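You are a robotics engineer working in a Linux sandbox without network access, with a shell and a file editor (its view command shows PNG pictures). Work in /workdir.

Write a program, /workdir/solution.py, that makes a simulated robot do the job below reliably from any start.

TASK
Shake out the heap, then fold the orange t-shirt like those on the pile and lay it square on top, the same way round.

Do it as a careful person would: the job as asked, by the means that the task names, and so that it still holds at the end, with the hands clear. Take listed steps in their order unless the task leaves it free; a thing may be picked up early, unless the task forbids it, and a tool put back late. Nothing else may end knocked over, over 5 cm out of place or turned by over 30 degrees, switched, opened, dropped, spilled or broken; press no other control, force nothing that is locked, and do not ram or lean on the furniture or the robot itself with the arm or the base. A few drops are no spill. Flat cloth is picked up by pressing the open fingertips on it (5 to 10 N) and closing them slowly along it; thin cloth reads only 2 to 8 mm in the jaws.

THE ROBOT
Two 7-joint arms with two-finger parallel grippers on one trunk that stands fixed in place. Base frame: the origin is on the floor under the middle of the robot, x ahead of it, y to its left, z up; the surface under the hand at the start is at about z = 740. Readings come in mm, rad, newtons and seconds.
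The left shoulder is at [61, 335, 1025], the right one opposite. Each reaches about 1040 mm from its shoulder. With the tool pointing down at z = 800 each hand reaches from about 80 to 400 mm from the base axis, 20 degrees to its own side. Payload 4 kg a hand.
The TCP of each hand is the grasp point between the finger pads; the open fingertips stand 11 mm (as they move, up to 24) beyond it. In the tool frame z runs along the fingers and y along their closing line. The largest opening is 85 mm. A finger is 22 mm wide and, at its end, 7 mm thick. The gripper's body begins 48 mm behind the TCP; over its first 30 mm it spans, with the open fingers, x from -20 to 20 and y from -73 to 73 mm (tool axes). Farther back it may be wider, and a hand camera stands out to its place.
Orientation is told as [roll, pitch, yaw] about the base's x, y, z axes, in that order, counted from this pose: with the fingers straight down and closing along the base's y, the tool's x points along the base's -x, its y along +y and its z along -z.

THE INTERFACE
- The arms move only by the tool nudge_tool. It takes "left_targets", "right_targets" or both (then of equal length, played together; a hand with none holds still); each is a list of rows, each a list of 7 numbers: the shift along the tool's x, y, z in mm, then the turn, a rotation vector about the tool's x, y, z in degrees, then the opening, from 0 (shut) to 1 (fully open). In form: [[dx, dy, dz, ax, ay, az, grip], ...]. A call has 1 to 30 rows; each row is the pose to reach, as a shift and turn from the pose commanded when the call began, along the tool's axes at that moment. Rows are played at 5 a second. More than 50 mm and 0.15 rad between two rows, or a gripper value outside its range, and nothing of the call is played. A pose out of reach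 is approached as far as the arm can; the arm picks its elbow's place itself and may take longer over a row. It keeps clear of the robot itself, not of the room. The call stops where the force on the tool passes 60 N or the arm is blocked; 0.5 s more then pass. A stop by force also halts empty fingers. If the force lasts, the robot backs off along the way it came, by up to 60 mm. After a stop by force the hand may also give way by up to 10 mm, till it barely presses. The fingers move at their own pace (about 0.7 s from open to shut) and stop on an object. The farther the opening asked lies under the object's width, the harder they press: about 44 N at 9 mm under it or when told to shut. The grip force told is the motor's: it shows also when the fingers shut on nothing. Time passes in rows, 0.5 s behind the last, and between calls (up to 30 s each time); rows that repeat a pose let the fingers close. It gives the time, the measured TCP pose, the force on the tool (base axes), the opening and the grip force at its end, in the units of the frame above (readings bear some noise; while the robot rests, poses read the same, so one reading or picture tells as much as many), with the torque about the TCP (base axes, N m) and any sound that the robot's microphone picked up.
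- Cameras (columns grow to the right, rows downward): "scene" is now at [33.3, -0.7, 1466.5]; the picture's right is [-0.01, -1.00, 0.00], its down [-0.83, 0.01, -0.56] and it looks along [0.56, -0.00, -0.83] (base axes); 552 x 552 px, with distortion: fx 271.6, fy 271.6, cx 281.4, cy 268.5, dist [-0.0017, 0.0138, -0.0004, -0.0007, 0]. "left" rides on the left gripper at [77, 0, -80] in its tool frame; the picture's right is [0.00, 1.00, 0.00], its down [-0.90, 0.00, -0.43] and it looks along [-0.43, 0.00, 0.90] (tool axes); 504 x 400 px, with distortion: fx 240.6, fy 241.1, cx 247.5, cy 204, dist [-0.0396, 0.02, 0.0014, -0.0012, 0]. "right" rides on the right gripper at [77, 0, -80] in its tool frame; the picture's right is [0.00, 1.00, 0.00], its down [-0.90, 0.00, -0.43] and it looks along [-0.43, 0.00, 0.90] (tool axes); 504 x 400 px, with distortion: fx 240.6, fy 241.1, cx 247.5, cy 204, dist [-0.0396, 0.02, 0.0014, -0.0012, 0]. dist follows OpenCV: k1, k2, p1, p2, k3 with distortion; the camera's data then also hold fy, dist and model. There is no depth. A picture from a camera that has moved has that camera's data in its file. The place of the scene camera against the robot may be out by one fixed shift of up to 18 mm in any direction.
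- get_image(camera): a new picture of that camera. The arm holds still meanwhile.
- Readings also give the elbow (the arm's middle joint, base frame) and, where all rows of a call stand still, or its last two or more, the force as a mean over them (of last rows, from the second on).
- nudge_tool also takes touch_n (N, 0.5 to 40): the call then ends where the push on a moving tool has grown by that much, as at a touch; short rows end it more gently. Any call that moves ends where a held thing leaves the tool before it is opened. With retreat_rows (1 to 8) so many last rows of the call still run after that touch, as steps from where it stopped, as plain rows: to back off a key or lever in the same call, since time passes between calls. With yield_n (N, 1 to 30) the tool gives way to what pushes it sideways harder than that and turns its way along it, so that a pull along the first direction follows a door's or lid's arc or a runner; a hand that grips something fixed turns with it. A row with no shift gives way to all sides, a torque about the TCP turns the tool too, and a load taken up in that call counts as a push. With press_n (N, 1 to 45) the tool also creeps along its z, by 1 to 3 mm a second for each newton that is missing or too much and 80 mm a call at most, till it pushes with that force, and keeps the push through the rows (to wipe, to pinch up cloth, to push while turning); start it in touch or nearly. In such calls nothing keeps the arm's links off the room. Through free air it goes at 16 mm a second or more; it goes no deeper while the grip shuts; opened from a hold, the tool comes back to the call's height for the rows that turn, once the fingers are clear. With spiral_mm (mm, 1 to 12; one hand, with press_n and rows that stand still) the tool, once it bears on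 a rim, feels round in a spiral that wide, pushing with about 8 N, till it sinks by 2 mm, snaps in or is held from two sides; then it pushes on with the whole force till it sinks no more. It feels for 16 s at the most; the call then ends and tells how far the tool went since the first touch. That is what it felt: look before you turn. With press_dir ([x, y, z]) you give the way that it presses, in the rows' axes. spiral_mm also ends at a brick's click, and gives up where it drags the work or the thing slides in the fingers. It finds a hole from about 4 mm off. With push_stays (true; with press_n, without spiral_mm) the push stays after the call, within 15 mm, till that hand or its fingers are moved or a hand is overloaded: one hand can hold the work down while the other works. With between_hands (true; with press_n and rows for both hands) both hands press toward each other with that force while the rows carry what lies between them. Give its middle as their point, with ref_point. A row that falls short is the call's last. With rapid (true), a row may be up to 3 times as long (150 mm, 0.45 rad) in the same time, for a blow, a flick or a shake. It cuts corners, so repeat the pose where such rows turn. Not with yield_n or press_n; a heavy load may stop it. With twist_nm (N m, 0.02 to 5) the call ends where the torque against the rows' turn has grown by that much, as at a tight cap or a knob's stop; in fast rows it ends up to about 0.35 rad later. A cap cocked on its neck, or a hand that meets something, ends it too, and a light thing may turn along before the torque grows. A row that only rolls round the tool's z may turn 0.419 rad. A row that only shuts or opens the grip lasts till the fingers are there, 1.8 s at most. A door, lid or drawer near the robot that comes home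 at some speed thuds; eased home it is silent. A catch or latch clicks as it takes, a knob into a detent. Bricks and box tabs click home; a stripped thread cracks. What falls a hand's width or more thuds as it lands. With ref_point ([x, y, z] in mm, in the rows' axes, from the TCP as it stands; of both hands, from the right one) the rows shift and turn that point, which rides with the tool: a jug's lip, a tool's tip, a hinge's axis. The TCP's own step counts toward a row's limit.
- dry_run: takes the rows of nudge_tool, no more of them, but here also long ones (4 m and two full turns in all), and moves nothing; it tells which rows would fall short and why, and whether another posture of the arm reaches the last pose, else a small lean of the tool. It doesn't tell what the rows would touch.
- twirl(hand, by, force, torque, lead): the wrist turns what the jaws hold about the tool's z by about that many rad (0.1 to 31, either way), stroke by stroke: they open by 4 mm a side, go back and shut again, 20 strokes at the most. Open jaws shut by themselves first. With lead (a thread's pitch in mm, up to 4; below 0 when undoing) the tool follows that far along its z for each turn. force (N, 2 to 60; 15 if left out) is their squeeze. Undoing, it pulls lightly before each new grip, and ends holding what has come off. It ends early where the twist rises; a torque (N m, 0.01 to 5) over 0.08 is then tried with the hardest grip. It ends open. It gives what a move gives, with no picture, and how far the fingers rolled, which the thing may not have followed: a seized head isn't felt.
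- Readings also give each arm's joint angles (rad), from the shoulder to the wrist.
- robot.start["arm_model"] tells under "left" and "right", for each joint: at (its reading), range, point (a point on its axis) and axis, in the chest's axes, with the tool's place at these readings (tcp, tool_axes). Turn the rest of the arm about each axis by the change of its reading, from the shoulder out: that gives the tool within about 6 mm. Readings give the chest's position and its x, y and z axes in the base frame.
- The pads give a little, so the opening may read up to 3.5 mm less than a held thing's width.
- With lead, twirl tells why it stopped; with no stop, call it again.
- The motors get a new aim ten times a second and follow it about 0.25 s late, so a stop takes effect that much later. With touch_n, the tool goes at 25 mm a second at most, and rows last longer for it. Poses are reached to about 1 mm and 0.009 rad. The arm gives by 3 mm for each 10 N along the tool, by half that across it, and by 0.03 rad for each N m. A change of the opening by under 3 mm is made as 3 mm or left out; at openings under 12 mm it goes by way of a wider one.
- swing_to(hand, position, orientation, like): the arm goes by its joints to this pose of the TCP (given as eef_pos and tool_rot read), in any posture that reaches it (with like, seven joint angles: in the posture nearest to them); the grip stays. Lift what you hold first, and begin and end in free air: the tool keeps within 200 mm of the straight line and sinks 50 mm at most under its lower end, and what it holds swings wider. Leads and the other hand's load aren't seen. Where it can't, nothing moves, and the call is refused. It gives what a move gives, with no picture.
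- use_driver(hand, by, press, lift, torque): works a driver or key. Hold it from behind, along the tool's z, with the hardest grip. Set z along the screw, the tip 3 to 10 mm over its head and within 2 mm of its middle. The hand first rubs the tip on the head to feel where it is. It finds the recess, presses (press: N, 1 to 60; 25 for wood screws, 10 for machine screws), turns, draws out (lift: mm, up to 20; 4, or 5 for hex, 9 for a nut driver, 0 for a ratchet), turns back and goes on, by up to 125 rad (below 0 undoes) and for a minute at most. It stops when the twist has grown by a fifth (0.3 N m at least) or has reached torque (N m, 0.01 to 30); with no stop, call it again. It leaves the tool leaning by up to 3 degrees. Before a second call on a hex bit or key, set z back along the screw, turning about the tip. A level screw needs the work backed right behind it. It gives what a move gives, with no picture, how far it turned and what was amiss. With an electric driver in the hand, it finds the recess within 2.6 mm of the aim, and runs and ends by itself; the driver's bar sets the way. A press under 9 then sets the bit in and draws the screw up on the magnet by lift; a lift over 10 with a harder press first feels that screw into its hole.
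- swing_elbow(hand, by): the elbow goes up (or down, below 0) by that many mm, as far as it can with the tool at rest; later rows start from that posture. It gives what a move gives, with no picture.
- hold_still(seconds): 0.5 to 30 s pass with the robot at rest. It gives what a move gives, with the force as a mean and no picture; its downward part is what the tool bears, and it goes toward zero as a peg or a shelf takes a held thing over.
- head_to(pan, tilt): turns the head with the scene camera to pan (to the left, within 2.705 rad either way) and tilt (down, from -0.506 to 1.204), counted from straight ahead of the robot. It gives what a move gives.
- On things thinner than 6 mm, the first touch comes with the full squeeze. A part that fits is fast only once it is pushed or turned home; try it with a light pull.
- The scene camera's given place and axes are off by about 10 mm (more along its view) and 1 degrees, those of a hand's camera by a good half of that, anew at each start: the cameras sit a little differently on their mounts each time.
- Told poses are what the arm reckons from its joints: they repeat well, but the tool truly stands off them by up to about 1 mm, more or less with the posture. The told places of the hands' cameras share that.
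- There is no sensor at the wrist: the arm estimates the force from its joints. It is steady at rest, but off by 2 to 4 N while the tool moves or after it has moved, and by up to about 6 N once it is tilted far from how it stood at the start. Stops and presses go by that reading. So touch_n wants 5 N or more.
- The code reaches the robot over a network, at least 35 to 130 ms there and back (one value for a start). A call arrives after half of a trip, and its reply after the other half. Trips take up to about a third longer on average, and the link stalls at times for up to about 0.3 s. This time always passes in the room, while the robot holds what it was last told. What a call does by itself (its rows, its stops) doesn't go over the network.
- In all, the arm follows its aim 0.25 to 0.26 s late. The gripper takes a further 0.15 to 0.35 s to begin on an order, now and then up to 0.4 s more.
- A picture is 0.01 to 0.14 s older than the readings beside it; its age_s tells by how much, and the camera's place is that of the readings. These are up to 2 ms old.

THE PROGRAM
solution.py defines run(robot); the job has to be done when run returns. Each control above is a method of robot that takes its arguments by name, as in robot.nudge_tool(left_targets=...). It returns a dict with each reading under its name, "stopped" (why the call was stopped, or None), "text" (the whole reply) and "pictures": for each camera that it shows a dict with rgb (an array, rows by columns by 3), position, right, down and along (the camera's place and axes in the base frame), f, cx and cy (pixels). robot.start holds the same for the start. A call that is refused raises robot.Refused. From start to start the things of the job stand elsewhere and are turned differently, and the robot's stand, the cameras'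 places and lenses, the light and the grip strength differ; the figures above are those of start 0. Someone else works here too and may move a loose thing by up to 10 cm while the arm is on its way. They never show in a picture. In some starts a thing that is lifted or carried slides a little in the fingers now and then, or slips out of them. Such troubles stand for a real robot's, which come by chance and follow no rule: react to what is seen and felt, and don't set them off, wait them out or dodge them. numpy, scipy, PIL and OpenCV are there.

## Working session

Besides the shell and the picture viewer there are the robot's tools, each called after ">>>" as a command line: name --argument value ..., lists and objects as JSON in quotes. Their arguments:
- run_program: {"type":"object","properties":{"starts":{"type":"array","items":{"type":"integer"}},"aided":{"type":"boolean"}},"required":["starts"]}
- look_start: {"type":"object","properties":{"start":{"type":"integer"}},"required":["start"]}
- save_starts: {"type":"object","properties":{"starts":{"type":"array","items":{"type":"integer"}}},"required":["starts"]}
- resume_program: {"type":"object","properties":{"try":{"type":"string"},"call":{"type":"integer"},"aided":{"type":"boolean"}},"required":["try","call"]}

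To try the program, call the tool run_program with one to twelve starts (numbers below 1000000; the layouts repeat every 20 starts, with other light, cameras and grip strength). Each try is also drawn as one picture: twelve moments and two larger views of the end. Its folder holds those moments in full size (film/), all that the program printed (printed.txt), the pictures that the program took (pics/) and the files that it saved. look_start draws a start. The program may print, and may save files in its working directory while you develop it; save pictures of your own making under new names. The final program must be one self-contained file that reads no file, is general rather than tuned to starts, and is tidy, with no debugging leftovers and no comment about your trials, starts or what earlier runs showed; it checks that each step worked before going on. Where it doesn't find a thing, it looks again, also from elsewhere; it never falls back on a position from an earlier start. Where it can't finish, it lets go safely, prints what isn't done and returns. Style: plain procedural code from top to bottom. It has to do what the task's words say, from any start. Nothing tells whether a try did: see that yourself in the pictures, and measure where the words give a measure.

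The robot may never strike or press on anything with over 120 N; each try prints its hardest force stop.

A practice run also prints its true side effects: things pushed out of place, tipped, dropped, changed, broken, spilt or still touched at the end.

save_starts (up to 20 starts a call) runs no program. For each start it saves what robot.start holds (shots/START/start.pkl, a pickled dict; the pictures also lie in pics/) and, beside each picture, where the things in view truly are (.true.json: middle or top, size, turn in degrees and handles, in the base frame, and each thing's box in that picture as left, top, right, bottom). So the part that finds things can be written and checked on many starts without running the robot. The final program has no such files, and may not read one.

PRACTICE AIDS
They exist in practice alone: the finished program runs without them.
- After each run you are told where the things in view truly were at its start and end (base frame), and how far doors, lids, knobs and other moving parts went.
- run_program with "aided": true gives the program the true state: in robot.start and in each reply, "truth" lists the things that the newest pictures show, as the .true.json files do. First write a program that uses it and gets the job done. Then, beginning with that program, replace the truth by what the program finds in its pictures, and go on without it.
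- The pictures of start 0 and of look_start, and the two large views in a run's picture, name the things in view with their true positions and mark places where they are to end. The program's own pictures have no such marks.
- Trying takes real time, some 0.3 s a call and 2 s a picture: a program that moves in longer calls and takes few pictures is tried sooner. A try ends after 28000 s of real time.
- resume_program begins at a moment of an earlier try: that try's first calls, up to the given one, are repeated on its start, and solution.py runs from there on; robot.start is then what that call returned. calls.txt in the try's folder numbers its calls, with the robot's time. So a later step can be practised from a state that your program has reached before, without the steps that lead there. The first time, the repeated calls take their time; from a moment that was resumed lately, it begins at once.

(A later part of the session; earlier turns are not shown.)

```bash
cd /workdir/w; wc -l a_head.py b_arm.py c_eye.py d_open.py e_fold.py keys.py v1.py dev.py; cat a_head.py; cat b_arm.py
```

```text
   56 a_head.py
  222 b_arm.py
  271 c_eye.py
  235 d_open.py
  247 e_fold.py
    2 keys.py
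   22 v1.py
   81 dev.py
 1136 total
"""Shake out a heaped t-shirt, fold it like those on the pile and lay it on top of them.

Lengths are in mm and angles in degrees, in the robot's base frame. A hand's pose is the vector
[x, y, z, lean towards x, lean towards y, yaw, opening]; at yaw 0 the fingers close along y and
the hand's camera is on the far side. Cloth on the table is handled as an array of the xy points
that it covers.
"""
import cv2
import numpy as np
from scipy.ndimage import binary_fill_holes
from scipy.optimize import least_squares
from scipy.spatial.transform import Rotation

HANDS = LEFT, RIGHT = "left", "right"
CAMERAS = (LEFT, RIGHT, "scene")
SIDE = {LEFT: 1, RIGHT: -1}
OTHER = {LEFT: RIGHT, RIGHT: LEFT}
SHOULDER = {hand: np.array([61.0, 335.0 * SIDE[hand], 1025.0]) for hand in HANDS}
UPPER_ARM, FOREARM, HAND_LENGTH, JAW_TRAVEL = 421.0, 314.0, 310.0, 42.5
FINGERS_DOWN = np.diag([-1.0, 1.0, -1.0])
TABLE = 740.0
CELL, MAP_CORNER, MAP_SIZE = 2.0, np.array([120.0, -800.0]), (440, 730)
PILE_SEARCH = ((460, -470), (650, -350), (460, -150))
SHIRT_WIDTH, SHIRT_LENGTH = 470.0, 630.0
STATIONS = (90, 350, 540)  # shoulder, waist and hip, counted from the collar
SLEEVE = 170  # where a sleeve is pinched, counted from the collar
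WIDER, TAPER = 12, 1.5  # the folded strip's width over the pile's at the collar, and how its sides converge
CROOKED = 24  # by how much a fold may miss its place
LAST_ROUND, LAST_REGRIP = 880, 1100  # seconds after which no new attempt or grip is begun

state = {}


class Trouble(Exception):
    """A step did not work."""


class Missed(Trouble):
    """A pinch caught no cloth."""


def unit(vector):
    vector = np.asarray(vector, float)
    return vector / max(np.linalg.norm(vector), 1e-9)


def heading(angle):
    return np.array([np.cos(np.radians(angle)), np.sin(np.radians(angle))])


def bearing(vector):
    return np.degrees(np.arctan2(vector[1], vector[0]))


def wrap(angle, period=360):
    return (angle + period / 2) % period - period / 2

# ---------------------------------------------------------------- arms

def tool_axes(pose):
    lean = Rotation.from_rotvec([pose[4], -pose[3], 0], degrees=True)
    return (lean * Rotation.from_euler("z", pose[5] + 180, degrees=True)).as_matrix() @ FINGERS_DOWN


def measured(hand):
    """The pose that the arm reports, without the opening."""
    reading = state["reading"]
    axes = Rotation.from_euler("xyz", reading[hand + "_tool_rot"]).as_matrix() @ FINGERS_DOWN
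    lean = np.degrees(np.arccos(np.clip(-axes[2, 2], -1, 1))) * unit(axes[:2, 2])
    upright = Rotation.from_rotvec([-lean[1], lean[0], 0], degrees=True).as_matrix() @ axes
    if hand in state["pose"]:
        about = state["pose"][hand][5]
    else:
        about = -SIDE[hand] * (35 + np.degrees(reading[hand + "_joint angles"][6]))
    return np.array([*reading[hand + "_eef_pos"], *lean, about + wrap(bearing(upright[:, 0]) - about)])


def azimuth(hand, point):
    return bearing(np.asarray(point[:2]) - SHOULDER[hand][:2])


def lean_range(hand, point):
    """The least and the most that the tool may lean away from its shoulder at a point."""
    leans = np.arange(-40.0, 100.0)
    out = np.linalg.norm(point[:2] - SHOULDER[hand][:2]) - HAND_LENGTH * np.sin(np.radians(leans))
    up = point[2] - SHOULDER[hand][2] + HAND_LENGTH * np.cos(np.radians(leans))
    span = np.hypot(out, up)
    at_wrist = np.arccos(np.clip((span ** 2 + FOREARM ** 2 - UPPER_ARM ** 2) / (2 * span * FOREARM), -1, 1))
    wrist_bend = np.degrees(np.arctan2(up, out) - at_wrist) + 90 - leans
    excess = np.max([span - 705, 262 - span, 5 * (wrist_bend - 106), 0 * span], axis=0)
    good = leans[excess <= excess.min()]
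    return good[0], good[-1]


def within_reach(hand, pose):
    """The pose with its lean changed as little as the arm's reach demands."""
    outward = heading(azimuth(hand, pose))
    lean = pose[3:5] @ outward
    pose = pose.copy()
    pose[3:5] += (np.clip(lean, *lean_range(hand, pose[:3])) - lean) * outward
    return pose


def pose_at(hand, point, yaw=None, grip=None, lean=(0, 0)):
    """A reachable pose at a point; yaw and opening stay as they are unless given."""
    now = state["pose"][hand]
    pose = np.array([*point, *lean, now[5] if yaw is None else yaw, now[6] if grip is None else grip], float)
    return within_reach(hand, pose)


def shifted(hand, by=(0, 0, 0), grip=None):
    now = state["pose"][hand]
    return pose_at(hand, now[:3] + by, grip=grip, lean=now[3:5])


def tip_offset(pose):
    """From the TCP to where the fingers would touch a level surface."""
    axes = tool_axes(pose)
    beyond = 24.5 - 13.5 * pose[6] ** 2.2
    edge = -np.clip(axes[2, 0] * 3, -1, 1) * 11 * axes[:, 0]
    return beyond * axes[:, 2] + edge - [0, 0, abs(axes[2, 1]) * (JAW_TRAVEL * pose[6] + 5)]


def tips(hand):
    return state["pose"][hand][:3] + tip_offset(state["pose"][hand])


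def tips_at(hand, point, yaw=None, grip=None, lean=(0, 0)):
    """A reachable pose that has the fingertips, not the TCP, at a point."""
    pose = pose_at(hand, point, yaw, grip, lean)
    pose[:3] -= tip_offset(pose)
    return pose


def span():
    return np.linalg.norm(tips(LEFT) - tips(RIGHT))


def abreast(stops, apart, angle=0):
    """Ways that keep the hands side by side while the point between them visits the stops."""
    return {hand: [tips_at(hand, np.add(stop, [*(SIDE[hand] * apart / 2 * heading(angle + 90)), 0]), angle) for stop in stops]
            for hand in HANDS}


def joined(*ways):
    return {hand: [pose for way in ways for pose in way[hand]] for hand in ways[0]}


def send(rows, **options):
    """Play rows of poses (hand -> list) and return why the arms stopped early, if they did."""
    stopped = None
    for first in range(0, len(next(iter(rows.values()))), 30):
        targets = {}
        for hand, poses in rows.items():
            start = state["pose"][hand]
            back = tool_axes(start).T
            targets[hand + "_targets"] = [
                np.r_[back @ (pose[:3] - start[:3]), Rotation.from_matrix(back @ tool_axes(pose)).as_rotvec(degrees=True),
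                      np.clip(pose[6], 0, 1)].tolist() for pose in poses[first:first + 30]]
        reading = state["reading"] = state["robot"].nudge_tool(**targets, **options)
        stopped = reading["stopped"] or ("out of reach" if "out of reach" in reading["text"] else None)
        for hand, poses in rows.items():
            known = 6 if stopped else 3
            state["pose"][hand] = np.r_[measured(hand)[:known], poses[first:first + 30][-1][known:]]
        state["held"] = [hand for hand in state["held"] if reading[hand + "_opening"] > 0.7]
        if stopped:
            break
    return stopped


def play(ways, speed, rest=0, **options):
    """Move the hands together through their waypoints (hand -> pose or list of poses)."""
    ways = {hand: np.vstack([state["pose"][hand], way]) for hand, way in ways.items()}
    step = speed / 5
    turn = 7.5 if step <= 48 else 14
    rows = {hand: [] for hand in ways}
    for leg in range(len(next(iter(ways.values()))) - 1):
        fine, effort = {}, 0
        for hand, way in ways.items():
            line = np.linspace(way[leg], way[leg + 1], 21)
            fine[hand] = np.array([line[0]] + [within_reach(hand, pose) for pose in line[1:-1]] + [line[-1]])
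            change = np.diff(fine[hand], axis=0)
            rotation = np.linalg.norm(change[:, 3:5], axis=1) + np.abs(change[:, 5])
            effort = np.maximum(effort, np.maximum(np.linalg.norm(change[:, :3], axis=1) / step, rotation / turn))
        clock = np.r_[0, np.cumsum(effort + 1e-6)]
        ticks = np.linspace(0, clock[-1], int(np.ceil(clock[-1])) + 1)[1:]
        for hand in ways:
            rows[hand] += list(np.array([np.interp(ticks, clock, column) for column in fine[hand].T]).T)
    if step > 48:
        options["rapid"] = True
    return send({hand: poses + poses[-1:] * rest for hand, poses in rows.items()}, **options)


def move(ways, speed=500, rest=0):
    """Like play, but the hands must arrive and still hold what they held."""
    held = list(state["held"])
    stopped = play(ways, speed, rest)
    if stopped == "out of reach":
        goals = {hand: np.atleast_2d(way)[-1] for hand, way in ways.items()}
        play(goals, speed, rest)
        if all(np.linalg.norm(goal[:3] - state["pose"][hand][:3]) < 30 for hand, goal in goals.items()):
            stopped = None
    if state["held"] != held:
        raise Trouble("the shirt slipped out of the fingers")
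    if stopped:
        raise Trouble(f"an arm was stopped: {stopped}")


def swing(hand, pose):
    """Go to a pose by the joints, into the posture with the elbow up."""
    direction = np.radians(azimuth(hand, pose))
    like = [-SIDE[hand] * direction, 0.3, 0, 1.5, 0, 1.3, -SIDE[hand] * (np.radians(pose[5]) - direction)]
    orientation = Rotation.from_matrix(tool_axes(pose) @ FINGERS_DOWN).as_euler("xyz")
    state["reading"] = state["robot"].swing_to(hand=hand, position=pose[:3].tolist(), orientation=orientation.tolist(),
                                               like=[float(angle) for angle in like])
    state["pose"][hand] = pose
    state["pose"][hand] = np.r_[measured(hand), state["reading"][hand + "_opening"] / (2 * JAW_TRAVEL)]


def unwind(hand):
    """Bring an empty arm back into its working posture if its elbow has wandered."""
    if abs(state["reading"][hand + "_joint angles"][2]) > 0.55:
        try:
            swing(hand, state["pose"][hand])
        except state["robot"].Refused:
            print(f"The {hand} arm keeps its posture.")


def pinch_pose(hand, point, yaw, width, lean=0):
    """Open fingertips at a point, both equally low: the tool leans only across their closing line."""
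    choices = sorted(((other, turn) for other in range(-60, 61, 2) for turn in range(-30, 31, 10)),
                     key=lambda choice: abs(choice[0] - lean) + 0.6 * abs(choice[1]))
    poses = (tips_at(hand, point, yaw + turn, width, other * heading(yaw + turn)) for other, turn in choices)
    return next((pose for pose in poses if abs(pose[3:5] @ heading(pose[5] + 90)) < 0.3), tips_at(hand, point, yaw, width))


def rub(anchors, opening):
    """Press the fingertips down and change their opening. The finger that an anchor points to stays put."""
    rows = {}
    for hand, anchor in anchors.items():
        start = state["pose"][hand]
        closing, change = heading(start[5] + 90), opening - start[6]
        travel = np.r_[np.copysign(JAW_TRAVEL, closing @ anchor) * -change * closing, 0, 0, 0, 0, change]
        rows[hand] = [start + share * travel for share in (0, 0, 0, 0, 0, 0.25, 0.5, 0.75, 1, 1)]
    down = unit(sum(-tool_axes(state["pose"][hand])[2] for hand in anchors))
    send(rows, press_n=7, press_dir=down.tolist())


def pinch(poses, anchors):
    """Come down on the cloth and gather it between the fingertips."""
    move({hand: [within_reach(hand, pose + [0, 0, height, 0, 0, 0, 0]) for height in (85, 40, 14)] + [pose]
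          for hand, pose in poses.items()})
    rub(anchors, 0)
    state["held"] += [hand for hand in poses if 0.7 < state["reading"][hand + "_opening"]]
    if not set(poses) <= set(state["held"]):
        raise Missed("a pinch caught no cloth")


def take_edge(poses, anchors, detours):
    """Pinch, coming from above by way of points that lie to the side by the detours."""
    move({hand: pose + [*detours.get(hand, (0, 0)), 170, 0, 0, 0, 0] for hand, pose in poses.items()})
    pinch(poses, anchors)


def unpinch(anchors, opening):
    """Open the fingers on the cloth, which draws the pleat between them flat again."""
    state["held"] = []
    rub(anchors, opening)


def inwards():
    """For each hand, the level direction towards the other."""
    return {hand: unit((tips(OTHER[hand]) - tips(hand))[:2]) for hand in HANDS}


def let_go(hands, opening=0.5):
    state["held"] = [hand for hand in state["held"] if hand not in hands]
    send({hand: [np.r_[state["pose"][hand][:6], opening]] for hand in hands})
```

```bash
cd /workdir/w; cat c_eye.py
```

```text
# ---------------------------------------------------------------- cameras

def labelled(view, camera):
    return dict(view, camera=camera, opening=state["reading"].get(camera + "_opening", 0))


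def picture(camera):
    return labelled(state["robot"].get_image(camera=camera)["pictures"][camera], camera)


def placed(view, fix=None):
    """Place and axes of a view's camera, corrected for the way it sits on its mount."""
    fix = state["mount"][view["camera"]] if fix is None else fix
    axes = np.array([view["right"], view["down"], view["along"]], float)
    return view["position"] + fix[:3] @ axes, Rotation.from_rotvec(fix[3:], degrees=True).as_matrix() @ axes


def sampled(view, image, points):
    """What an image from a view shows at a grid of points in space."""
    origin, axes = placed(view)
    local = ((points - origin) @ axes.T).astype(np.float32)
    x, y = np.moveaxis(local[..., :2] / np.maximum(local[..., 2:], 1e-3), -1, 0).clip(-1.7, 1.7)
    k1, k2, p1, p2, k3 = map(float, view["dist"])
    r2 = x * x + y * y
    scale = 1 + r2 * (k1 + r2 * (k2 + r2 * k3))
    columns = view["f"] * (x * scale + 2 * p1 * x * y + p2 * (r2 + 2 * x * x)) + view["cx"]
    rows = view["fy"] * (y * scale + 2 * p2 * x * y + p1 * (r2 + 2 * y * y)) + view["cy"]
    return cv2.remap(image, np.float32(columns), np.float32(rows), cv2.INTER_LINEAR)


def map_xy(cells):
    """Table coordinates of (column, row) cells of the map."""
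    return MAP_CORNER + CELL * np.asarray(cells, float)


def from_above(view, image, level):
    """An image from a view as a map of the table at a level: columns run along x, rows along y."""
    cells = np.stack(np.meshgrid(np.arange(MAP_SIZE[0]), np.arange(MAP_SIZE[1])), -1)
    return sampled(view, image, np.dstack([map_xy(cells), np.full(cells.shape[:2], level)]))


def unhidden(view):
    """The part of a picture that the camera's own gripper cannot hide."""
    free = np.ones(view["rgb"].shape[:2], np.uint8)
    if view["camera"] in HANDS:
        half = 0.12 + 0.0046 * view["opening"]
        outline = np.array([[-half, 0.06], [half, 0.06], [half + 0.1, 0.28], [half + 0.24, 0.28], [1.2, 0.72], [1.2, 1.2]])
        outline = np.vstack([outline, outline[:1:-1] * [-1, 1]])
        cv2.fillPoly(free, [np.int32(outline * view["f"] + [view["cx"], view["cy"]])], 0)
    return free


def orange(view):
    return cv2.inRange(cv2.cvtColor(view["rgb"], cv2.COLOR_RGB2HSV), (2, 125, 30), (13, 255, 255)) // 255


def teal(view):
    return cv2.inRange(cv2.cvtColor(view["rgb"], cv2.COLOR_RGB2HSV), (68, 70, 32), (100, 255, 255)) // 255


def largest_patch(mask):
    """The largest patch of a mask with its holes filled, and how many cells the holes had."""
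    count, labels, stats, _ = cv2.connectedComponentsWithStats(cv2.morphologyEx(mask, cv2.MORPH_OPEN, np.ones((3, 3))))
    if count < 2 or stats[1:, cv2.CC_STAT_AREA].max() < 300:
        raise Trouble("the cloth is not in view")
    patch = labels == 1 + stats[1:, cv2.CC_STAT_AREA].argmax()
    filled = binary_fill_holes(patch)
    return filled, cv2.morphologyEx(np.uint8(filled & ~patch), cv2.MORPH_OPEN, np.ones((4, 4))).sum()


def covered(views, colour, level, agreement=0.5):
    """The map cells that have a colour in more than a share of the views."""
    seen = votes = 0
    for view in views:
        weight = np.float32(unhidden(view)) * (3 if view["camera"] in HANDS else 1)
        seen = seen + from_above(view, weight, level)
        votes = votes + from_above(view, weight * colour(view), level)
    return cv2.morphologyEx(np.uint8(votes > agreement * seen + 1e-3), cv2.MORPH_OPEN, np.ones((3, 3)))


def points_of(cells):
    return map_xy(np.argwhere(cells)[:, ::-1])


def cloth_on_table(views, colour=orange, level=TABLE + 4, agreement=0.5):
    """The points that a cloth covers, and whether its print shows."""
    patch, holes = largest_patch(covered(views, colour, level, agreement))
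    return points_of(patch), holes * CELL ** 2 > 3000


def cloth_in_air(x, top):
    """The shirt as it hangs at x: the y and the depth below a height of its points, and whether its print shows."""
    view = picture("scene")
    ys, depths = np.meshgrid(np.arange(-600, 600, CELL), np.arange(-60, top - TABLE + 60, CELL))
    mask = sampled(view, orange(view), np.dstack([np.full(ys.shape, x), ys, top - depths]))
    patch, _ = largest_patch(mask)
    chest = (abs(ys) < 110) & (depths > 50) & (depths < depths[patch].max() - 100)
    return np.c_[ys[patch], depths[patch]], (chest & (mask == 0)).sum() * CELL ** 2 > 2500


def landmarks(views, half, search):
    """Spots on and near the table that several views show, as rays in each camera's own axes."""
    level = TABLE + 30
    maps, usable = [], []
    for view in views:
        maps.append(cv2.GaussianBlur(from_above(view, cv2.cvtColor(view["rgb"], cv2.COLOR_RGB2GRAY), level), (0, 0), 1.2))
        still = unhidden(view) & (1 - cv2.dilate(orange(view), np.ones((5, 5))))
        usable.append(cv2.erode(from_above(view, still, level), np.ones((2 * half + 1,) * 2), borderValue=0))
        usable[-1][:, int((750 - MAP_CORNER[0]) / CELL):] = 0
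    padded = [np.pad(image, half + search) for image in maps]
    tracks = []
    for first in [index for index, view in enumerate(views) if view["camera"] in HANDS]:
        corners = cv2.goodFeaturesToTrack(maps[first], 40, 0.02, 12, mask=usable[first], blockSize=11)
        for column, row in [] if corners is None else np.int32(corners[:, 0]):
            patch = padded[first][row + search:, column + search:][:2 * half + 1, :2 * half + 1]
            track = np.zeros((len(views), 3))
            for index, view in enumerate(views):
                window = padded[index][row:, column:][:2 * (half + search) + 1, :2 * (half + search) + 1]
                score = cv2.matchTemplate(window, patch, cv2.TM_CCOEFF_NORMED)
                _, best, _, (x, y) = cv2.minMaxLoc(score)
                cell = np.array([column + x - search, row + y - search])
                if best < 0.88 or min(x, y) == 0 or max(x, y) == 2 * search or (cell < 0).any() or (cell >= MAP_SIZE).any():
                    continue
                peak = [(line[0] - line[2]) / (2 * (line[0] + line[2]) - 4 * line[1] - 1e-9)
                        for line in (score[y, x - 1:x + 2], score[y - 1:y + 2, x])]
                if usable[index][cell[1], cell[0]] and cv2.circle(score, (x, y), 7, 0, -1).max() < best - 0.06:
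                    origin, axes = placed(view)
                    track[index] = axes @ unit(np.r_[map_xy(cell + peak), level] - origin)
            if track.any(axis=1).sum() >= 3:
                tracks.append(track)
    return np.reshape(tracks, (-1, len(views), 3))


def meeting_points(views, tracks, mount):
    """Where the rays of each landmark meet, and by how much each of them misses that point."""
    origins, axes = map(np.array, zip(*[placed(view, mount[view["camera"]]) for view in views]))
    rays = np.einsum("tvi,vij->tvj", tracks, axes)
    across = tracks.any(axis=2)[..., None, None] * np.eye(3) - rays[..., None] * rays[..., None, :]
    points = np.linalg.solve(across.sum(axis=1), np.einsum("tvij,vj->ti", across, origins)[..., None])[..., 0]
    return points, np.einsum("tvij,tvj->tvi", across, points[:, None] - origins)


def calibrate(views):
    """Find how the cameras sit on their mounts, so that all views agree; returns the landmarks."""
    spread = np.array([[3.5] * 3 + [0.35] * 3] * 2 + [[9] * 3 + [0.6] * 3])

    def mount(scaled):
        return dict(zip(CAMERAS, scaled.reshape(3, 6) * spread))

    def misfit(scaled):
        return np.r_[meeting_points(views, tracks, mount(scaled))[1].ravel(), 1.5 * scaled]

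    guess = np.zeros(18)
    for half, search, limits in ((18, 50, (70, 20, 8)), (11, 16, (10, 4, 2.5))):
        tracks = landmarks(views, half, search)
        for limit in limits:
            points, misses = meeting_points(views, tracks, mount(guess))
            tracks = tracks[(np.linalg.norm(misses, axis=2) < limit).all(axis=1) & (abs(points[:, 2] - TABLE - 40) < 80)]
            guess = least_squares(misfit, guess, loss="soft_l1", max_nfev=12).x
        state["mount"] = mount(guess)
    return meeting_points(views, tracks, state["mount"])[0]


# ---------------------------------------------------------------- shapes

def local(points, origin, angle):
    """Coordinates along and to the left of a line."""
    return ((points - origin) @ np.array([heading(angle), heading(angle + 90)]).T).T


def placed_on(origin, angle, along, across):
    return origin + along * heading(angle) + across * heading(angle + 90)


def slices(points, origin, angle, start, stop):
    """Cuts across a line, every 20 mm: their places along it and their right and left ends."""
    along, across = local(points, origin, angle)
    cuts = [(place, across[abs(along - place) < 4]) for place in np.arange(start, stop, 20)]
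    cuts = [(place, cut.min(), cut.max()) for place, cut in cuts if len(cut)]
    if len(cuts) < 3:
        raise Trouble("the cloth is too short")
    return np.array(cuts).T


def fitted(origin, angle, along, across):
    """The straight line through points that are given against another line."""
    slope, offset = np.polyfit(along, across, 1)
    return placed_on(origin, angle, 0, offset), angle + np.degrees(np.arctan(slope))


def rectangle(points, angle):
    """Middle, direction, length and width of a cloth with straight sides that lies about along an angle."""
    middle = points.mean(axis=0)
    for _ in range(3):
        along, _ = local(points, middle, angle)
        places, right, left = slices(points, middle, angle, along.min() + 70, along.max() - 60)
        middle, angle = fitted(middle, angle, places, (right + left) / 2)
    along, _ = local(points, middle, angle)
    return placed_on(middle, angle, (along.min() + along.max()) / 2, 0), angle, np.ptp(along), np.median(left - right)


def extremity(points, direction):
    """A spot just inside the cloth where it reaches farthest in a direction."""
    tip = points[np.argmax(points @ direction)]
    return points[np.linalg.norm(points - tip, axis=1) < 32].mean(axis=0)


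def find_hem(points):
    """The direction in which the cloth ends in a square edge as wide as the shirt, and that edge's corners."""
    sparse, depth = points[::7], 160
    best, found = 0.87, None
    for angle in range(-180, 180, 2):
        along, across = local(sparse, 0, angle)
        band = across[along > along.max() - depth]
        fill = len(band) * 7 * CELL ** 2 / (depth * np.ptp(band) + 1)
        if abs(np.ptp(band) - SHIRT_WIDTH + 10) < 50 and fill > best:
            best, found = fill, angle
    if found is None:
        return None
    along, across = local(points, 0, found)
    band = along > along.max() - depth
    return found, [points[band][np.argmax((along + side * across)[band])] for side in (1, -1)]


def lies_flat(points, hem):
    """Whether the shirt lies spread out with its hem at the far side."""
    angle, corners = hem
    if abs(angle) > 15:
        return False
    origin = np.mean(corners, axis=0)
    places, right, left = slices(points, origin, angle, -320, -50)
    along, across = local(points, *fitted(origin, angle, places, (right + left) / 2))
    shoulders = [along[abs(across - side * 135) < 10].min() for side in (1, -1)]
    return min(left - right) > SHIRT_WIDTH - 35 and np.ptp(along) > SHIRT_LENGTH - 30 and max(shoulders) < along.min() + 60


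def collar_offset(points, origin, angle, most):
    """How far the collar, at the cloth's rear end, lies left of a line: the outline is mirrored about it."""
    along, across = local(points, origin, angle)
    places, reach = np.arange(-140, 141, 2), np.arange(2, 112, 4)
    outline = [along[abs(across - place) < 3].min(initial=along.min() + 60) for place in places]

    def lopsided(offset):
        gap = np.interp(offset + reach, places, outline) - np.interp(offset - reach, places, outline)
        return abs(gap - reach * (gap @ reach) / (reach @ reach)).mean()

    return min(range(-most, most + 1, 2), key=lopsided)


def middle_line(points):
    """The line from the collar of the flat shirt down the middle of its back."""
    origin = np.array([points[:, 0].min(), 0])
    places, right, left = slices(points, origin, 0, 300, 600)
    origin, angle = fitted(origin, 0, places, (right + left) / 2)
    neck = placed_on(origin, angle, local(points, origin, angle)[0].min(), collar_offset(points, origin, angle, 14))
    return neck, bearing(placed_on(origin, angle, 450, 0) - neck)


def beyond(points, origin, angle, side):
    """How far a side of the shirt lies outside a line from its shoulder, at each of the stations."""
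    along, across = local(points, origin, angle) * [[1], [side]]
    return np.array([np.median([across[(abs(along - station - step) < 4) & (across < 130)].max(initial=-130)
                                for step in range(-30, 31, 15)]) for station in STATIONS])


def left_edge(points):
    """The line of the shirt's folded left side, from the level of its collar."""
    origin = points[points[:, 0].argmin()] + [0, 140]
    return fitted(origin, 0, STATIONS, beyond(points, origin, 0, 1))
```

```bash
cd /workdir/w; cat d_open.py
```

```text
# ---------------------------------------------------------------- looking round

def wake_up():
    """Bring the arms into their working posture, calibrate the cameras and find the pile."""
    robot = state["robot"]
    views = [labelled(robot.start["pictures"][hand], hand) for hand in HANDS]
    robot.head_to(pan=0, tilt=0.78)
    swing(LEFT, pose_at(LEFT, [430, 400, 1220], 0))
    swing(RIGHT, pose_at(RIGHT, [430, -300, 1220], 0))
    for left, right, yaw in ((400, 100, 0), (-120, -420, 0), (470, -470, 90)):
        move({hand: pose_at(hand, [420, y, 1220], -SIDE[hand] * yaw, 0) for hand, y in zip(HANDS, (left, right))}, rest=1)
        views += [picture(hand) for hand in HANDS]
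    marks = calibrate(views + [picture("scene")])
    state["pile top"] = TABLE + 38
    state["pile"] = middle, _, _, width = find_pile(PILE_SEARCH[0])
    on_pile = marks[np.linalg.norm(marks[:, :2] - middle, axis=1) < 0.4 * width, 2]
    if len(on_pile) > 2:
        state["pile top"] = np.median(on_pile)
    state["lane"] = np.clip(middle[1] + 470, 68, 85)


def look_down(spot):
    """A picture from right above a spot on the right half of the table."""
    move({LEFT: [shifted(LEFT, (0, 0, 60)), pose_at(LEFT, [450, 250, 1150], 0)],
          RIGHT: [shifted(RIGHT, (0, 0, 60)), pose_at(RIGHT, [spot[0] - 85, spot[1], 1290], 0, 0, (14, 0))]}, rest=1)
    return [picture(RIGHT)]


def find_pile(guess):
    """The pile's rectangle as seen from right above it. If it is not at the guess, look along the table."""
    for spot in (guess, *PILE_SEARCH):
        try:
            for _ in range(3):
                pile = rectangle(cloth_on_table(look_down(spot), teal, state["pile top"])[0], 0)
                if np.linalg.norm(pile[0] - spot) < 45:
                    return pile
                spot = pile[0]
        except Trouble as trouble:
            print("While looking for the pile:", trouble)
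    raise Trouble("the pile was not found")


def survey(aside=0):
    """Pictures of the table's middle, or of a part beside it, with the empty hands raised."""
    move({hand: [shifted(hand, (0, 0, 30)), shifted(hand, (0, 0, 90)),
                 pose_at(hand, [480, state["lane"] + aside + SIDE[hand] * 150, 1280], 0, 0, (25, 0))] for hand in HANDS}, 600, rest=1)
    for hand in HANDS:
        unwind(hand)
    return [picture(camera) for camera in CAMERAS]


def find_shirt():
    """Pictures that show the shirt: from the middle if it lies there, else from either side."""
    for aside in (0, -350, 200):
        views = survey(aside)
        if covered(views, orange, TABLE + 8, 0.9).sum() * CELL ** 2 > 15000:
            return views
    raise Trouble("the shirt was not found")


def level_at(point):
    """The height of what the cloth lies on at a point."""
    middle, angle, length, width = state["pile"]
    along, across = local(point, middle, angle)
    return state["pile top"] if abs(along) < length / 2 + 30 and abs(across) < width / 2 + 30 else TABLE


# ---------------------------------------------------------------- shaking out

def shake(hands, stroke):
    move({hand: [shifted(hand, np.multiply(stroke, share)) for share in (1, 1, 0, 0, 1, 1, 0)] for hand in hands}, 720, rest=4)


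def take_off_pile():
    """Pinch the shirt well inside the pile's edges and lift it clear."""
    middle, angle, _, _ = state["pile"]
    points, _ = cloth_on_table(look_down(middle), level=state["pile top"] + 20)
    direction = heading(angle + 45)
    spot = extremity(points, direction) - 35 * direction
    take_edge({RIGHT: pinch_pose(RIGHT, [*spot, state["pile top"] + 20], angle, 0.5)}, {RIGHT: -direction}, {})
    move({RIGHT: shifted(RIGHT, (-60, 0, 500))}, 300)


def take_heap(views):
    """Pinch the lying shirt where it sticks out farthest."""
    points, _ = cloth_on_table(views, agreement=0.9)
    free = points[(abs(points[:, 1] - state["lane"]) < 240) & (abs(points[:, 0] - 540) < 270)]
    if len(free) < 500:
        if level_at(points.mean(axis=0)) > TABLE:
            return take_off_pile()
        free = points
    outward = free - points.mean(axis=0)
    direction = unit(outward[np.argmax(np.linalg.norm(outward, axis=1))])
    spot = extremity(free, direction) - 8 * direction
    hand = LEFT if spot[1] > 0 else RIGHT
    yaw = np.clip(azimuth(hand, spot), -45, 45)
    move({OTHER[hand]: pose_at(OTHER[hand], [430, -SIDE[hand] * 380, 1150], 0)})
    pinch({hand: pinch_pose(hand, [*spot, level_at(spot) + 16], yaw, 0.6)}, {hand: -direction})


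def take_end(hand, direction):
    """Pinch the end of the shirt that trails on the table below the hand's camera."""
    points, _ = cloth_on_table([picture(hand)], level=TABLE + 8)
    spot = extremity(points, direction)
    pinch({hand: pinch_pose(hand, [*spot, level_at(spot) + 12], 0, 0.5)}, {hand: points.mean(axis=0) - spot})


def take_lowest(holder):
    """Shake the shirt from one hand, trail its lowest end over the table and pinch that with the other."""
    hand, side = OTHER[holder], -SIDE[holder]
    x, y, top = 480, state["lane"] + side * 90, 1540
    park = pose_at(hand, [430, y + side * 300, 1150], 0, 0.5)
    move({holder: [shifted(holder, (0, 0, 80)), tips_at(holder, [x, y - side * 100, max(1250, tips(holder)[2])], 0),
                   tips_at(holder, [x, y, top], 0)],
          hand: [shifted(hand, (0, 0, 80)), park, park]}, 600)
    shake([holder], (0, 0, -110))
    unwind(hand)
    length = cloth_in_air(x, top)[0][:, 1].max()
    laid = np.clip(length - 150, 80, 260)
    move({holder: [tips_at(holder, [x, y, TABLE + length + 30]),
                   tips_at(holder, [x, y - side * (laid + 90), max(TABLE + length - laid, TABLE + 100)])],
          hand: [park, pose_at(hand, [x - 60, y + side * 40, 1200], 0, 0, (8, 0))]}, 380, rest=1)
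    take_end(hand, [0, side])


def hold_up():
    """Stretch and shake the shirt between both hands; returns its outline and whether its print shows."""
    x, top, apart = 660, 1410, 0.98 * span()
    move(joined({hand: [shifted(hand, (0, 0, 40))] for hand in HANDS}, abreast([[x, 0, top]], apart)))
    play(abreast([[x, 0, top]], min(apart + 330, 790)), 100, touch_n=7)
    if len(state["held"]) < 2:
        raise Trouble("the shirt slipped out of the fingers")
    move(abreast([[x, 0, top]], span() - 8))
    shake(HANDS, (-100, 0, 0))
    return cloth_in_air(x, top)


def take_apex(hand, depth, y):
    """Trail the hanging flap over the table; one hand lets go and pinches the flap's tip."""
    laid = min(260, depth - 140)
    move(abreast([[680, 0, TABLE + depth + 30], [610 - laid, 0, TABLE + depth - laid]], span() - 30), 340)
    let_go([hand], 0.6)
    move({hand: [shifted(hand, (0, 0, 100)), pose_at(hand, [570, y, 1200], 0, 0, (10, 0))]}, rest=1)
    take_end(hand, [1, 0])


def lay_towards(depth, y):
    """Lay the hanging shirt down with its lower edge at the far side of the table."""
    apart = span() - 10
    middle = min(state["lane"] - 30 - y, 380 - apart / 2)
    move(abreast([[720, middle, TABLE + depth + 40]], apart), 300, rest=2)
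    move(joined(abreast([[400, middle, TABLE + depth - 270]], apart), abreast([[310, middle, TABLE + 80]], min(apart, 520))), 300)
    let_go(HANDS)


def take_hem(hem):
    """Pinch both corners of the hem. If it lies along x, the left hand takes the far one."""
    angle, corners = hem
    inward = unit(corners[0] - corners[1])
    spots = [corner - 20 * heading(angle) - side * 20 * inward for side, corner in zip((1, -1), corners)]
    yaw = wrap(bearing(inward) - 90 + 20, 180) - 20
    spots.sort(key=lambda spot: -spot @ heading(yaw + 90))
    pinch({hand: pinch_pose(hand, [*spot, level_at(spot) + 10], yaw, 0.5) for hand, spot in zip(HANDS, spots)},
          {hand: -SIDE[hand] * heading(yaw + 90) for hand in HANDS})


def lay_sideways(depth, offset):
    """Turn the hanging shirt a quarter round and lay it down with its lower edge towards the pile."""
    apart, y = min(span() - 10, 660), state["lane"] - 190
    x = np.clip(550 + offset, 560, 590)
    move(joined(abreast([[620, y + 60, TABLE + depth + 70]], apart, 45), abreast([[x, y, TABLE + depth + 50]], apart, 90)), 400, rest=2)
    move(joined(abreast([[x, y + 260, TABLE + depth - 220]], min(apart, 600), 90), abreast([[x - 20, y + 330, TABLE + 90]], 460, 90)), 300)
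    let_go(HANDS)


def lay_away():
    """Lay the shirt, held by its hem, on its front with the collar towards the robot."""
    apart, y, length = span(), state["lane"], SHIRT_LENGTH - 15
    move(abreast([[215, y, TABLE + length + 22]], apart), 350, rest=4)
    move(abreast([[350, y, TABLE + length - 55], [785, y, TABLE + 120], [875, y, TABLE + 12]], apart), 240)
    unpinch(inwards(), 0.45)
    move({hand: [shifted(hand, (0, 0, 40)), shifted(hand, (-40, -SIDE[hand] * 50, 110))] for hand in HANDS}, 240)


def regrip():
    """Judge from the way the shirt hangs between both hands what to take next."""
    if span() < 250:
        return let_go(state["held"][:1], 0.6)
    outline, printed = hold_up()
    apex = y, depth = outline[outline[:, 1].argmax()]
    bottom = outline[outline[:, 1] > depth - 90, 0]
    body = outline[abs(outline[:, 1] - min(330, depth)) < 60, 0]
    hollow = {hand: max(np.linalg.norm(outline - point, axis=1).min()
                        for point in np.linspace([SIDE[hand] * span() / 2, 0], apex, 9)[2:-2]) for hand in HANDS}
    upright = abs(np.ptp(body) - SHIRT_WIDTH - 10) < 65
    by_hem = upright and span() < 540 and depth > 550 and np.ptp(bottom) > 330
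    by_sleeves = upright and span() >= 540 and depth > 460 and np.ptp(bottom) > 400
    pointed = depth > 410 and np.ptp(bottom) < 360
    if by_hem and not printed:
        lay_away()
    elif by_sleeves:
        (lay_towards if printed else lay_sideways)(depth, (bottom.min() + bottom.max()) / 2)
    elif pointed and np.ptp(body) > 560:
        take_apex(RIGHT if y > 0 else LEFT, depth, y)
    elif pointed and span() > 640 and max(hollow.values()) > 45:
        take_apex(max(HANDS, key=hollow.get), depth, y)
    else:
        let_go(state["held"][:1], 0.6)


def open_out():
    """Regrip the shirt until it lies flat on its front; returns its points."""
    hem_tries = 0
    while state["reading"]["time_s"] < LAST_REGRIP:
        try:
            if len(state["held"]) == 2:
                regrip()
            elif state["held"]:
                take_lowest(state["held"][0])
            else:
                views = find_shirt()
                points, printed = cloth_on_table(views)
                hem = find_hem(points)
                if hem and not printed and lies_flat(points, hem):
                    return cloth_on_table(views, level=TABLE + 8, agreement=0.9)[0]
                hem_tries = hem_tries + 1 if hem and not printed and hem_tries < 4 else 0
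                take_hem(hem) if hem_tries else take_heap(views)
        except Trouble as trouble:
            print("While shaking out:", trouble)
            free = [hand for hand in HANDS if hand not in state["held"]]
            if free:
                let_go(free)
    raise Trouble("the shirt would not open out")
```

```bash
cd /workdir/w; cat e_fold.py
```

```text
# ---------------------------------------------------------------- folding

def lying():
    """The points of the shirt as it lies on the table."""
    return cloth_on_table(survey(), level=TABLE + 8, agreement=0.9)[0]


def attempt(step, points, *details):
    """Do a step that begins with a pinch. After a miss, look again and pinch deeper."""
    for deeper in (0, 7, 14):
        try:
            return step(points, deeper, *details)
        except Missed:
            let_go(HANDS)
            points = lying()
    raise Trouble("the cloth could not be pinched")


def carry_over(hand, end, height, yaw, lean):
    """The way that carries pinched cloth through an arc to where the fingertips are to end."""
    start, now = tips(hand), state["pose"][hand]
    return [tips_at(hand, start + (end - start) * (1 - np.cos(np.pi * share)) / 2 + [0, 0, height * np.sin(np.pi * share)],
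                    now[5] + (yaw - now[5]) * share, lean=now[3:5] + (lean - now[3:5]) * share) for share in (0.2, 0.4, 0.6, 0.8, 1)]


def draw_in(direction, cameras, spare):
    """Draw the held flap on until the cameras show that its fold has nothing to spare for either hand."""
    for _ in range(3):
        left_over = spare(points_of(covered([picture(camera) for camera in cameras], orange, TABLE + 14)))
        if max(left_over.values()) < 4:
            return
        move({hand: shifted(hand, np.clip(1.8 * more, 0, 45) * direction) for hand, more in left_over.items()}, 120, rest=1)


def drop_flap(hands, sweep):
    """Let go and rise, with a level sweep that lays the pinched end over."""
    let_go(hands, 0.3)
    move({hand: [shifted(hand, [*sweep, height]) for height in (10, 90)] for hand in hands}, 240)


def fold_line(points, hand):
    """Where a hand's side of the shirt is to fold. The strip narrows towards the hem, which is to lie hidden."""
    width = state["pile"][3] + WIDER
    if hand == LEFT:
        neck, angle = middle_line(points)
        return placed_on(neck, angle, 0, width / 2), angle - TAPER
    shoulder, angle = left_edge(points)
    return placed_on(shoulder, angle, 0, -width), angle + 2 * TAPER


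def fold_side(points, deeper, far):
    """Turn one side of the shirt over. The far hand takes the hem, the other the sleeve."""
    near, side = OTHER[far], SIDE[far]
    line = origin, angle = fold_line(points, far)
    outward = side * heading(angle + 90)
    along, across = local(points, origin, angle) * [[1], [side]]
    hip = along[abs(across - 50) < 15].max() - 38

    def on_edge(place, inset):
        return placed_on(origin, angle, place, side * (across[abs(along - place) < 8].max() - inset - deeper))

    def turning(hand, pull, allowance, height, yaw, lean):
        place, reach = local(tips(hand)[:2], origin, angle) * [1, side]
        end = np.r_[placed_on(origin, angle, place + pull, side * (allowance - reach)), TABLE + height]
        return carry_over(hand, end, 0.75 * reach, yaw, lean)

    def spare(seen):
        trend = np.polyfit(STATIONS, beyond(seen, *line, side), 1)
        return {near: np.polyval(trend, SLEEVE), far: np.polyval(trend, hip)}

    move({far: pose_at(far, [430, side * 480, 1200], 0)})
    take_edge({near: pinch_pose(near, [*on_edge(SLEEVE, 3), TABLE + 16], angle + side * 10, 0.5)}, {near: -outward}, {})
    move({near: tips_at(near, tips(near) + [*(-6 * outward), 22], lean=28 * outward)})
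    take_edge({far: pinch_pose(far, [*on_edge(hip, 15), TABLE + 10], angle, 0.5, 28)}, {far: -outward}, {})
    move({far: turning(far, 4, 18, 18, state["pose"][far][5], state["pose"][far][3:5]),
          near: turning(near, -4, 40, 32, angle, 28 * outward)}, 210)
    draw_in(np.r_[-outward, 0], ["scene"], spare)
    drop_flap(HANDS, -35 * outward)
    return line


def tuck_sleeve(points, deeper, hand, line):
    """Turn in the end of a sleeve that sticks out of a side fold; tells whether there was one."""
    outward = SIDE[hand] * heading(line[1] + 90)
    along, across = local(points, *line) * [[1], [SIDE[hand]]]
    overhang = across[along < 330].max() - beyond(points, *line, SIDE[hand])[:2].mean()
    if overhang < 22:
        return False
    spot = extremity(points[along < 330], outward) - deeper * outward
    take_edge({hand: pinch_pose(hand, [*spot, TABLE + 14], line[1], 0.36)}, {hand: -outward}, {})
    end, now = np.r_[spot - (2 * overhang + 60) * outward, TABLE + 45], state["pose"][hand]
    move({hand: carry_over(hand, end, 50, now[5], now[3:5])}, 210)
    drop_flap([hand], -15 * outward)
    return True


def fold_across(points, deeper):
    """Turn the hem over onto the back, so that the packet is as long as the pile."""
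    middle, angle, length, width = rectangle(points, 0)
    ahead = heading(angle)
    crease = middle + (state["pile"][2] + 8 - length / 2) * ahead
    along, across = local(points, crease, angle)
    poses = {}
    for hand, side in SIDE.items():
        hem = along[abs(across - side * (width / 2 - 55)) < 15].max() - 26
        edge = (side * across[abs(along - hem) < 8]).max() - 14 - deeper
        poses[hand] = pinch_pose(hand, [*placed_on(crease, angle, hem, side * edge), TABLE + 16], angle, 0.5)
    take_edge(poses, inwards(), {})

    def turning(hand):
        reach, aside = local(tips(hand)[:2], crease, angle)
        return [tips_at(hand, [*placed_on(crease, angle, forward * (reach - 16), aside + SIDE[hand]), TABLE + up * (reach - 16)],
                        lean=22 * ahead + [0, -8 * SIDE[hand]])
                for forward, up in ((0.8, 0.35), (0.38, 0.68), (-0.1, 0.8), (-0.55, 0.45))]

    def spare(seen):
        along, across = local(seen, crease, angle)
        edges = {hand: np.mean([along[abs(across - side * place) < 4].max(initial=-12) for place in (40, 65, 90, 105)])
                 for hand, side in SIDE.items()}
        return {hand: edge - min(0, *edges.values()) for hand, edge in edges.items()}

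    def lowering(hand):
        drop = tips(hand)[2] - TABLE - 58
        return tips_at(hand, tips(hand) - [*((drop - 12) * ahead), drop], lean=(0, -8 * SIDE[hand]))

    move({hand: turning(hand) for hand in HANDS}, 210, rest=1)
    draw_in(np.r_[-0.4 * ahead, 0.6], HANDS, spare)
    move({hand: lowering(hand) for hand in HANDS}, 160)
    drop_flap(HANDS, -15 * ahead)


def fold_up(points):
    """Fold the flat shirt into a packet of the pile's size, checking each fold; returns its points."""
    for hand in HANDS:
        line = attempt(fold_side, points, hand)
        points = lying()
        if attempt(tuck_sleeve, points, hand, line):
            points = lying()
        if abs(beyond(points, *line, SIDE[hand])).max() > CROOKED:
            raise Trouble("a side fold is crooked")
    attempt(fold_across, points)
    points = lying()
    if abs(np.subtract(rectangle(points, 0)[2:], state["pile"][2:])).max() > CROOKED:
        raise Trouble("the packet is not the size of the pile")
    return points


# ---------------------------------------------------------------- stacking

def take_crease(points, deeper):
    """Pinch the packet near both ends of its crease; returns where the fingers hold it, its direction and length."""
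    middle, angle, length, width = rectangle(points, 0)
    along, across = local(points, middle, angle)
    poses = {}
    for hand, side in SIDE.items():
        y = side * (width / 2 - CREASE_IN)
        spot = placed_on(middle, angle, along[abs(across - y) < 12].max() - 10 - deeper, y)
        lean = -8 * heading(angle) + CREASE_LEAN[hand] * heading(angle + 90)
        poses[hand] = tips_at(hand, [*spot, TABLE + 12], angle - side * 90, 0.6, lean)
    take_edge(poses, dict.fromkeys(HANDS, -heading(angle)), {hand: (0, 30 * side) for hand, side in SIDE.items()})
    return {hand: local(tips(hand)[:2], middle, angle) for hand in HANDS}, angle, length


def stack(points):
    """Lift the packet by its crease and lay it on the pile, collar first, which turns its front up."""
    state["pile"] = middle, angle, _, _ = find_pile(state["pile"][0])
    grips, turned, length = attempt(take_crease, points)

    def lifting(hand):
        height = length / 2 + grips[hand][0] + state["pile top"] - TABLE + 55
        return [shifted(hand, [*(-back * heading(turned)), up]) for back, up in ((0, 50), (30, 190), (60, height))]

    def laying(hand):
        reach, across = grips[hand] + [0, SIDE[hand]]
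        drop = length / 2 + reach
        stops = [(length / 2, 8, drop + 45), (length / 2 - 20, 8, drop - 15), (55 - reach, 3, 65), (7 - reach, 2, 32), (-5 - reach, 2, 22)]
        return [tips_at(hand, [*placed_on(middle, angle, along, across + aside), state["pile top"] + height],
                        angle - SIDE[hand] * 90, lean=(0, LAY_LEAN[hand])) for along, aside, height in stops]

    move({hand: lifting(hand) for hand in HANDS}, 240, rest=2)
    move({hand: laying(hand)[0] for hand in HANDS}, 220, rest=5)
    move({hand: laying(hand)[1:] for hand in HANDS}, 160)
    let_go(HANDS, 0.3)
    back = -30 * heading(angle)
    move({hand: [shifted(hand, [*back, 2]), shifted(hand, [*back, 45]), shifted(hand, (70, 0, 110))] for hand in HANDS}, 150)


def faults():
    """What is wrong with the shirt on the pile."""
    pile_middle, pile_angle, *pile_size = state["pile"]
    views = look_down(pile_middle)
    points, printed = cloth_on_table(views, level=state["pile top"] + 20)
    middle, angle, _, _ = rectangle(points, pile_angle)
    placing = local(points, pile_middle, pile_angle)
    overhang = np.array([placing.max(axis=1), -placing.min(axis=1)]) - np.divide(pile_size, 2)
    excess = overhang.sum(axis=0)
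    along, across = local(points, middle, angle)
    _, right, left = slices(points, middle, angle, along.min() + 30, along.max() - 45)
    below = local(points_of(covered(views, teal, state["pile top"])), pile_middle, pile_angle)
    checks = {
        "its front is not on top": not printed,
        "its collar is not in the middle": abs(collar_offset(points, middle, angle + 180, 30)) > 20,
        "it is not the size of the pile": excess.max() > 25 or excess.min() < -10,
        "it does not lie square on the pile": abs(overhang).max() > 22 or abs(angle - pile_angle) > 5,
        "a part of it sticks out": max(across.max() - np.median(left), np.median(right) - across.min()) > 15,
        "the pile has moved": (abs(below.T) > np.divide(pile_size, 2) + 12).any(axis=1).sum() > 100,
    }
    return [fault for fault, found in checks.items() if found]


def step_back():
    """Put down whatever the hands hold and raise them."""
    if state["held"]:
        play({hand: [tips_at(hand, [520, state["lane"] + SIDE[hand] * 120, height]) for height in (max(tips(hand)[2], 1150), TABLE + 100)]
              for hand in state["held"]}, 250)
    let_go(HANDS)
    play({hand: shifted(hand, (0, 0, max(0, 1050 - state["pose"][hand][2]))) for hand in HANDS}, 240)


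def do_job():
    """Fold and stack the shirt, starting over while the result is amiss and there is time."""
    wake_up()
    while True:
        try:
            stack(fold_up(open_out()))
            amiss = "; ".join(faults())
        except Trouble as trouble:
            amiss = str(trouble)
        if not amiss:
            return
        if state["reading"]["time_s"] > LAST_ROUND:
            raise Trouble(amiss)
        print("Starting over:", amiss)


def run(robot):
    state.update(robot=robot, reading=robot.start, pose={}, held=[], mount={camera: np.zeros(6) for camera in CAMERAS})
    for hand in HANDS:
        state["pose"][hand] = np.r_[measured(hand), 1]
    try:
        do_job()
        print("The shirt is folded and lies on the pile.")
    except (Trouble, robot.Refused) as trouble:
        print("Not done:", trouble)
        step_back()
```

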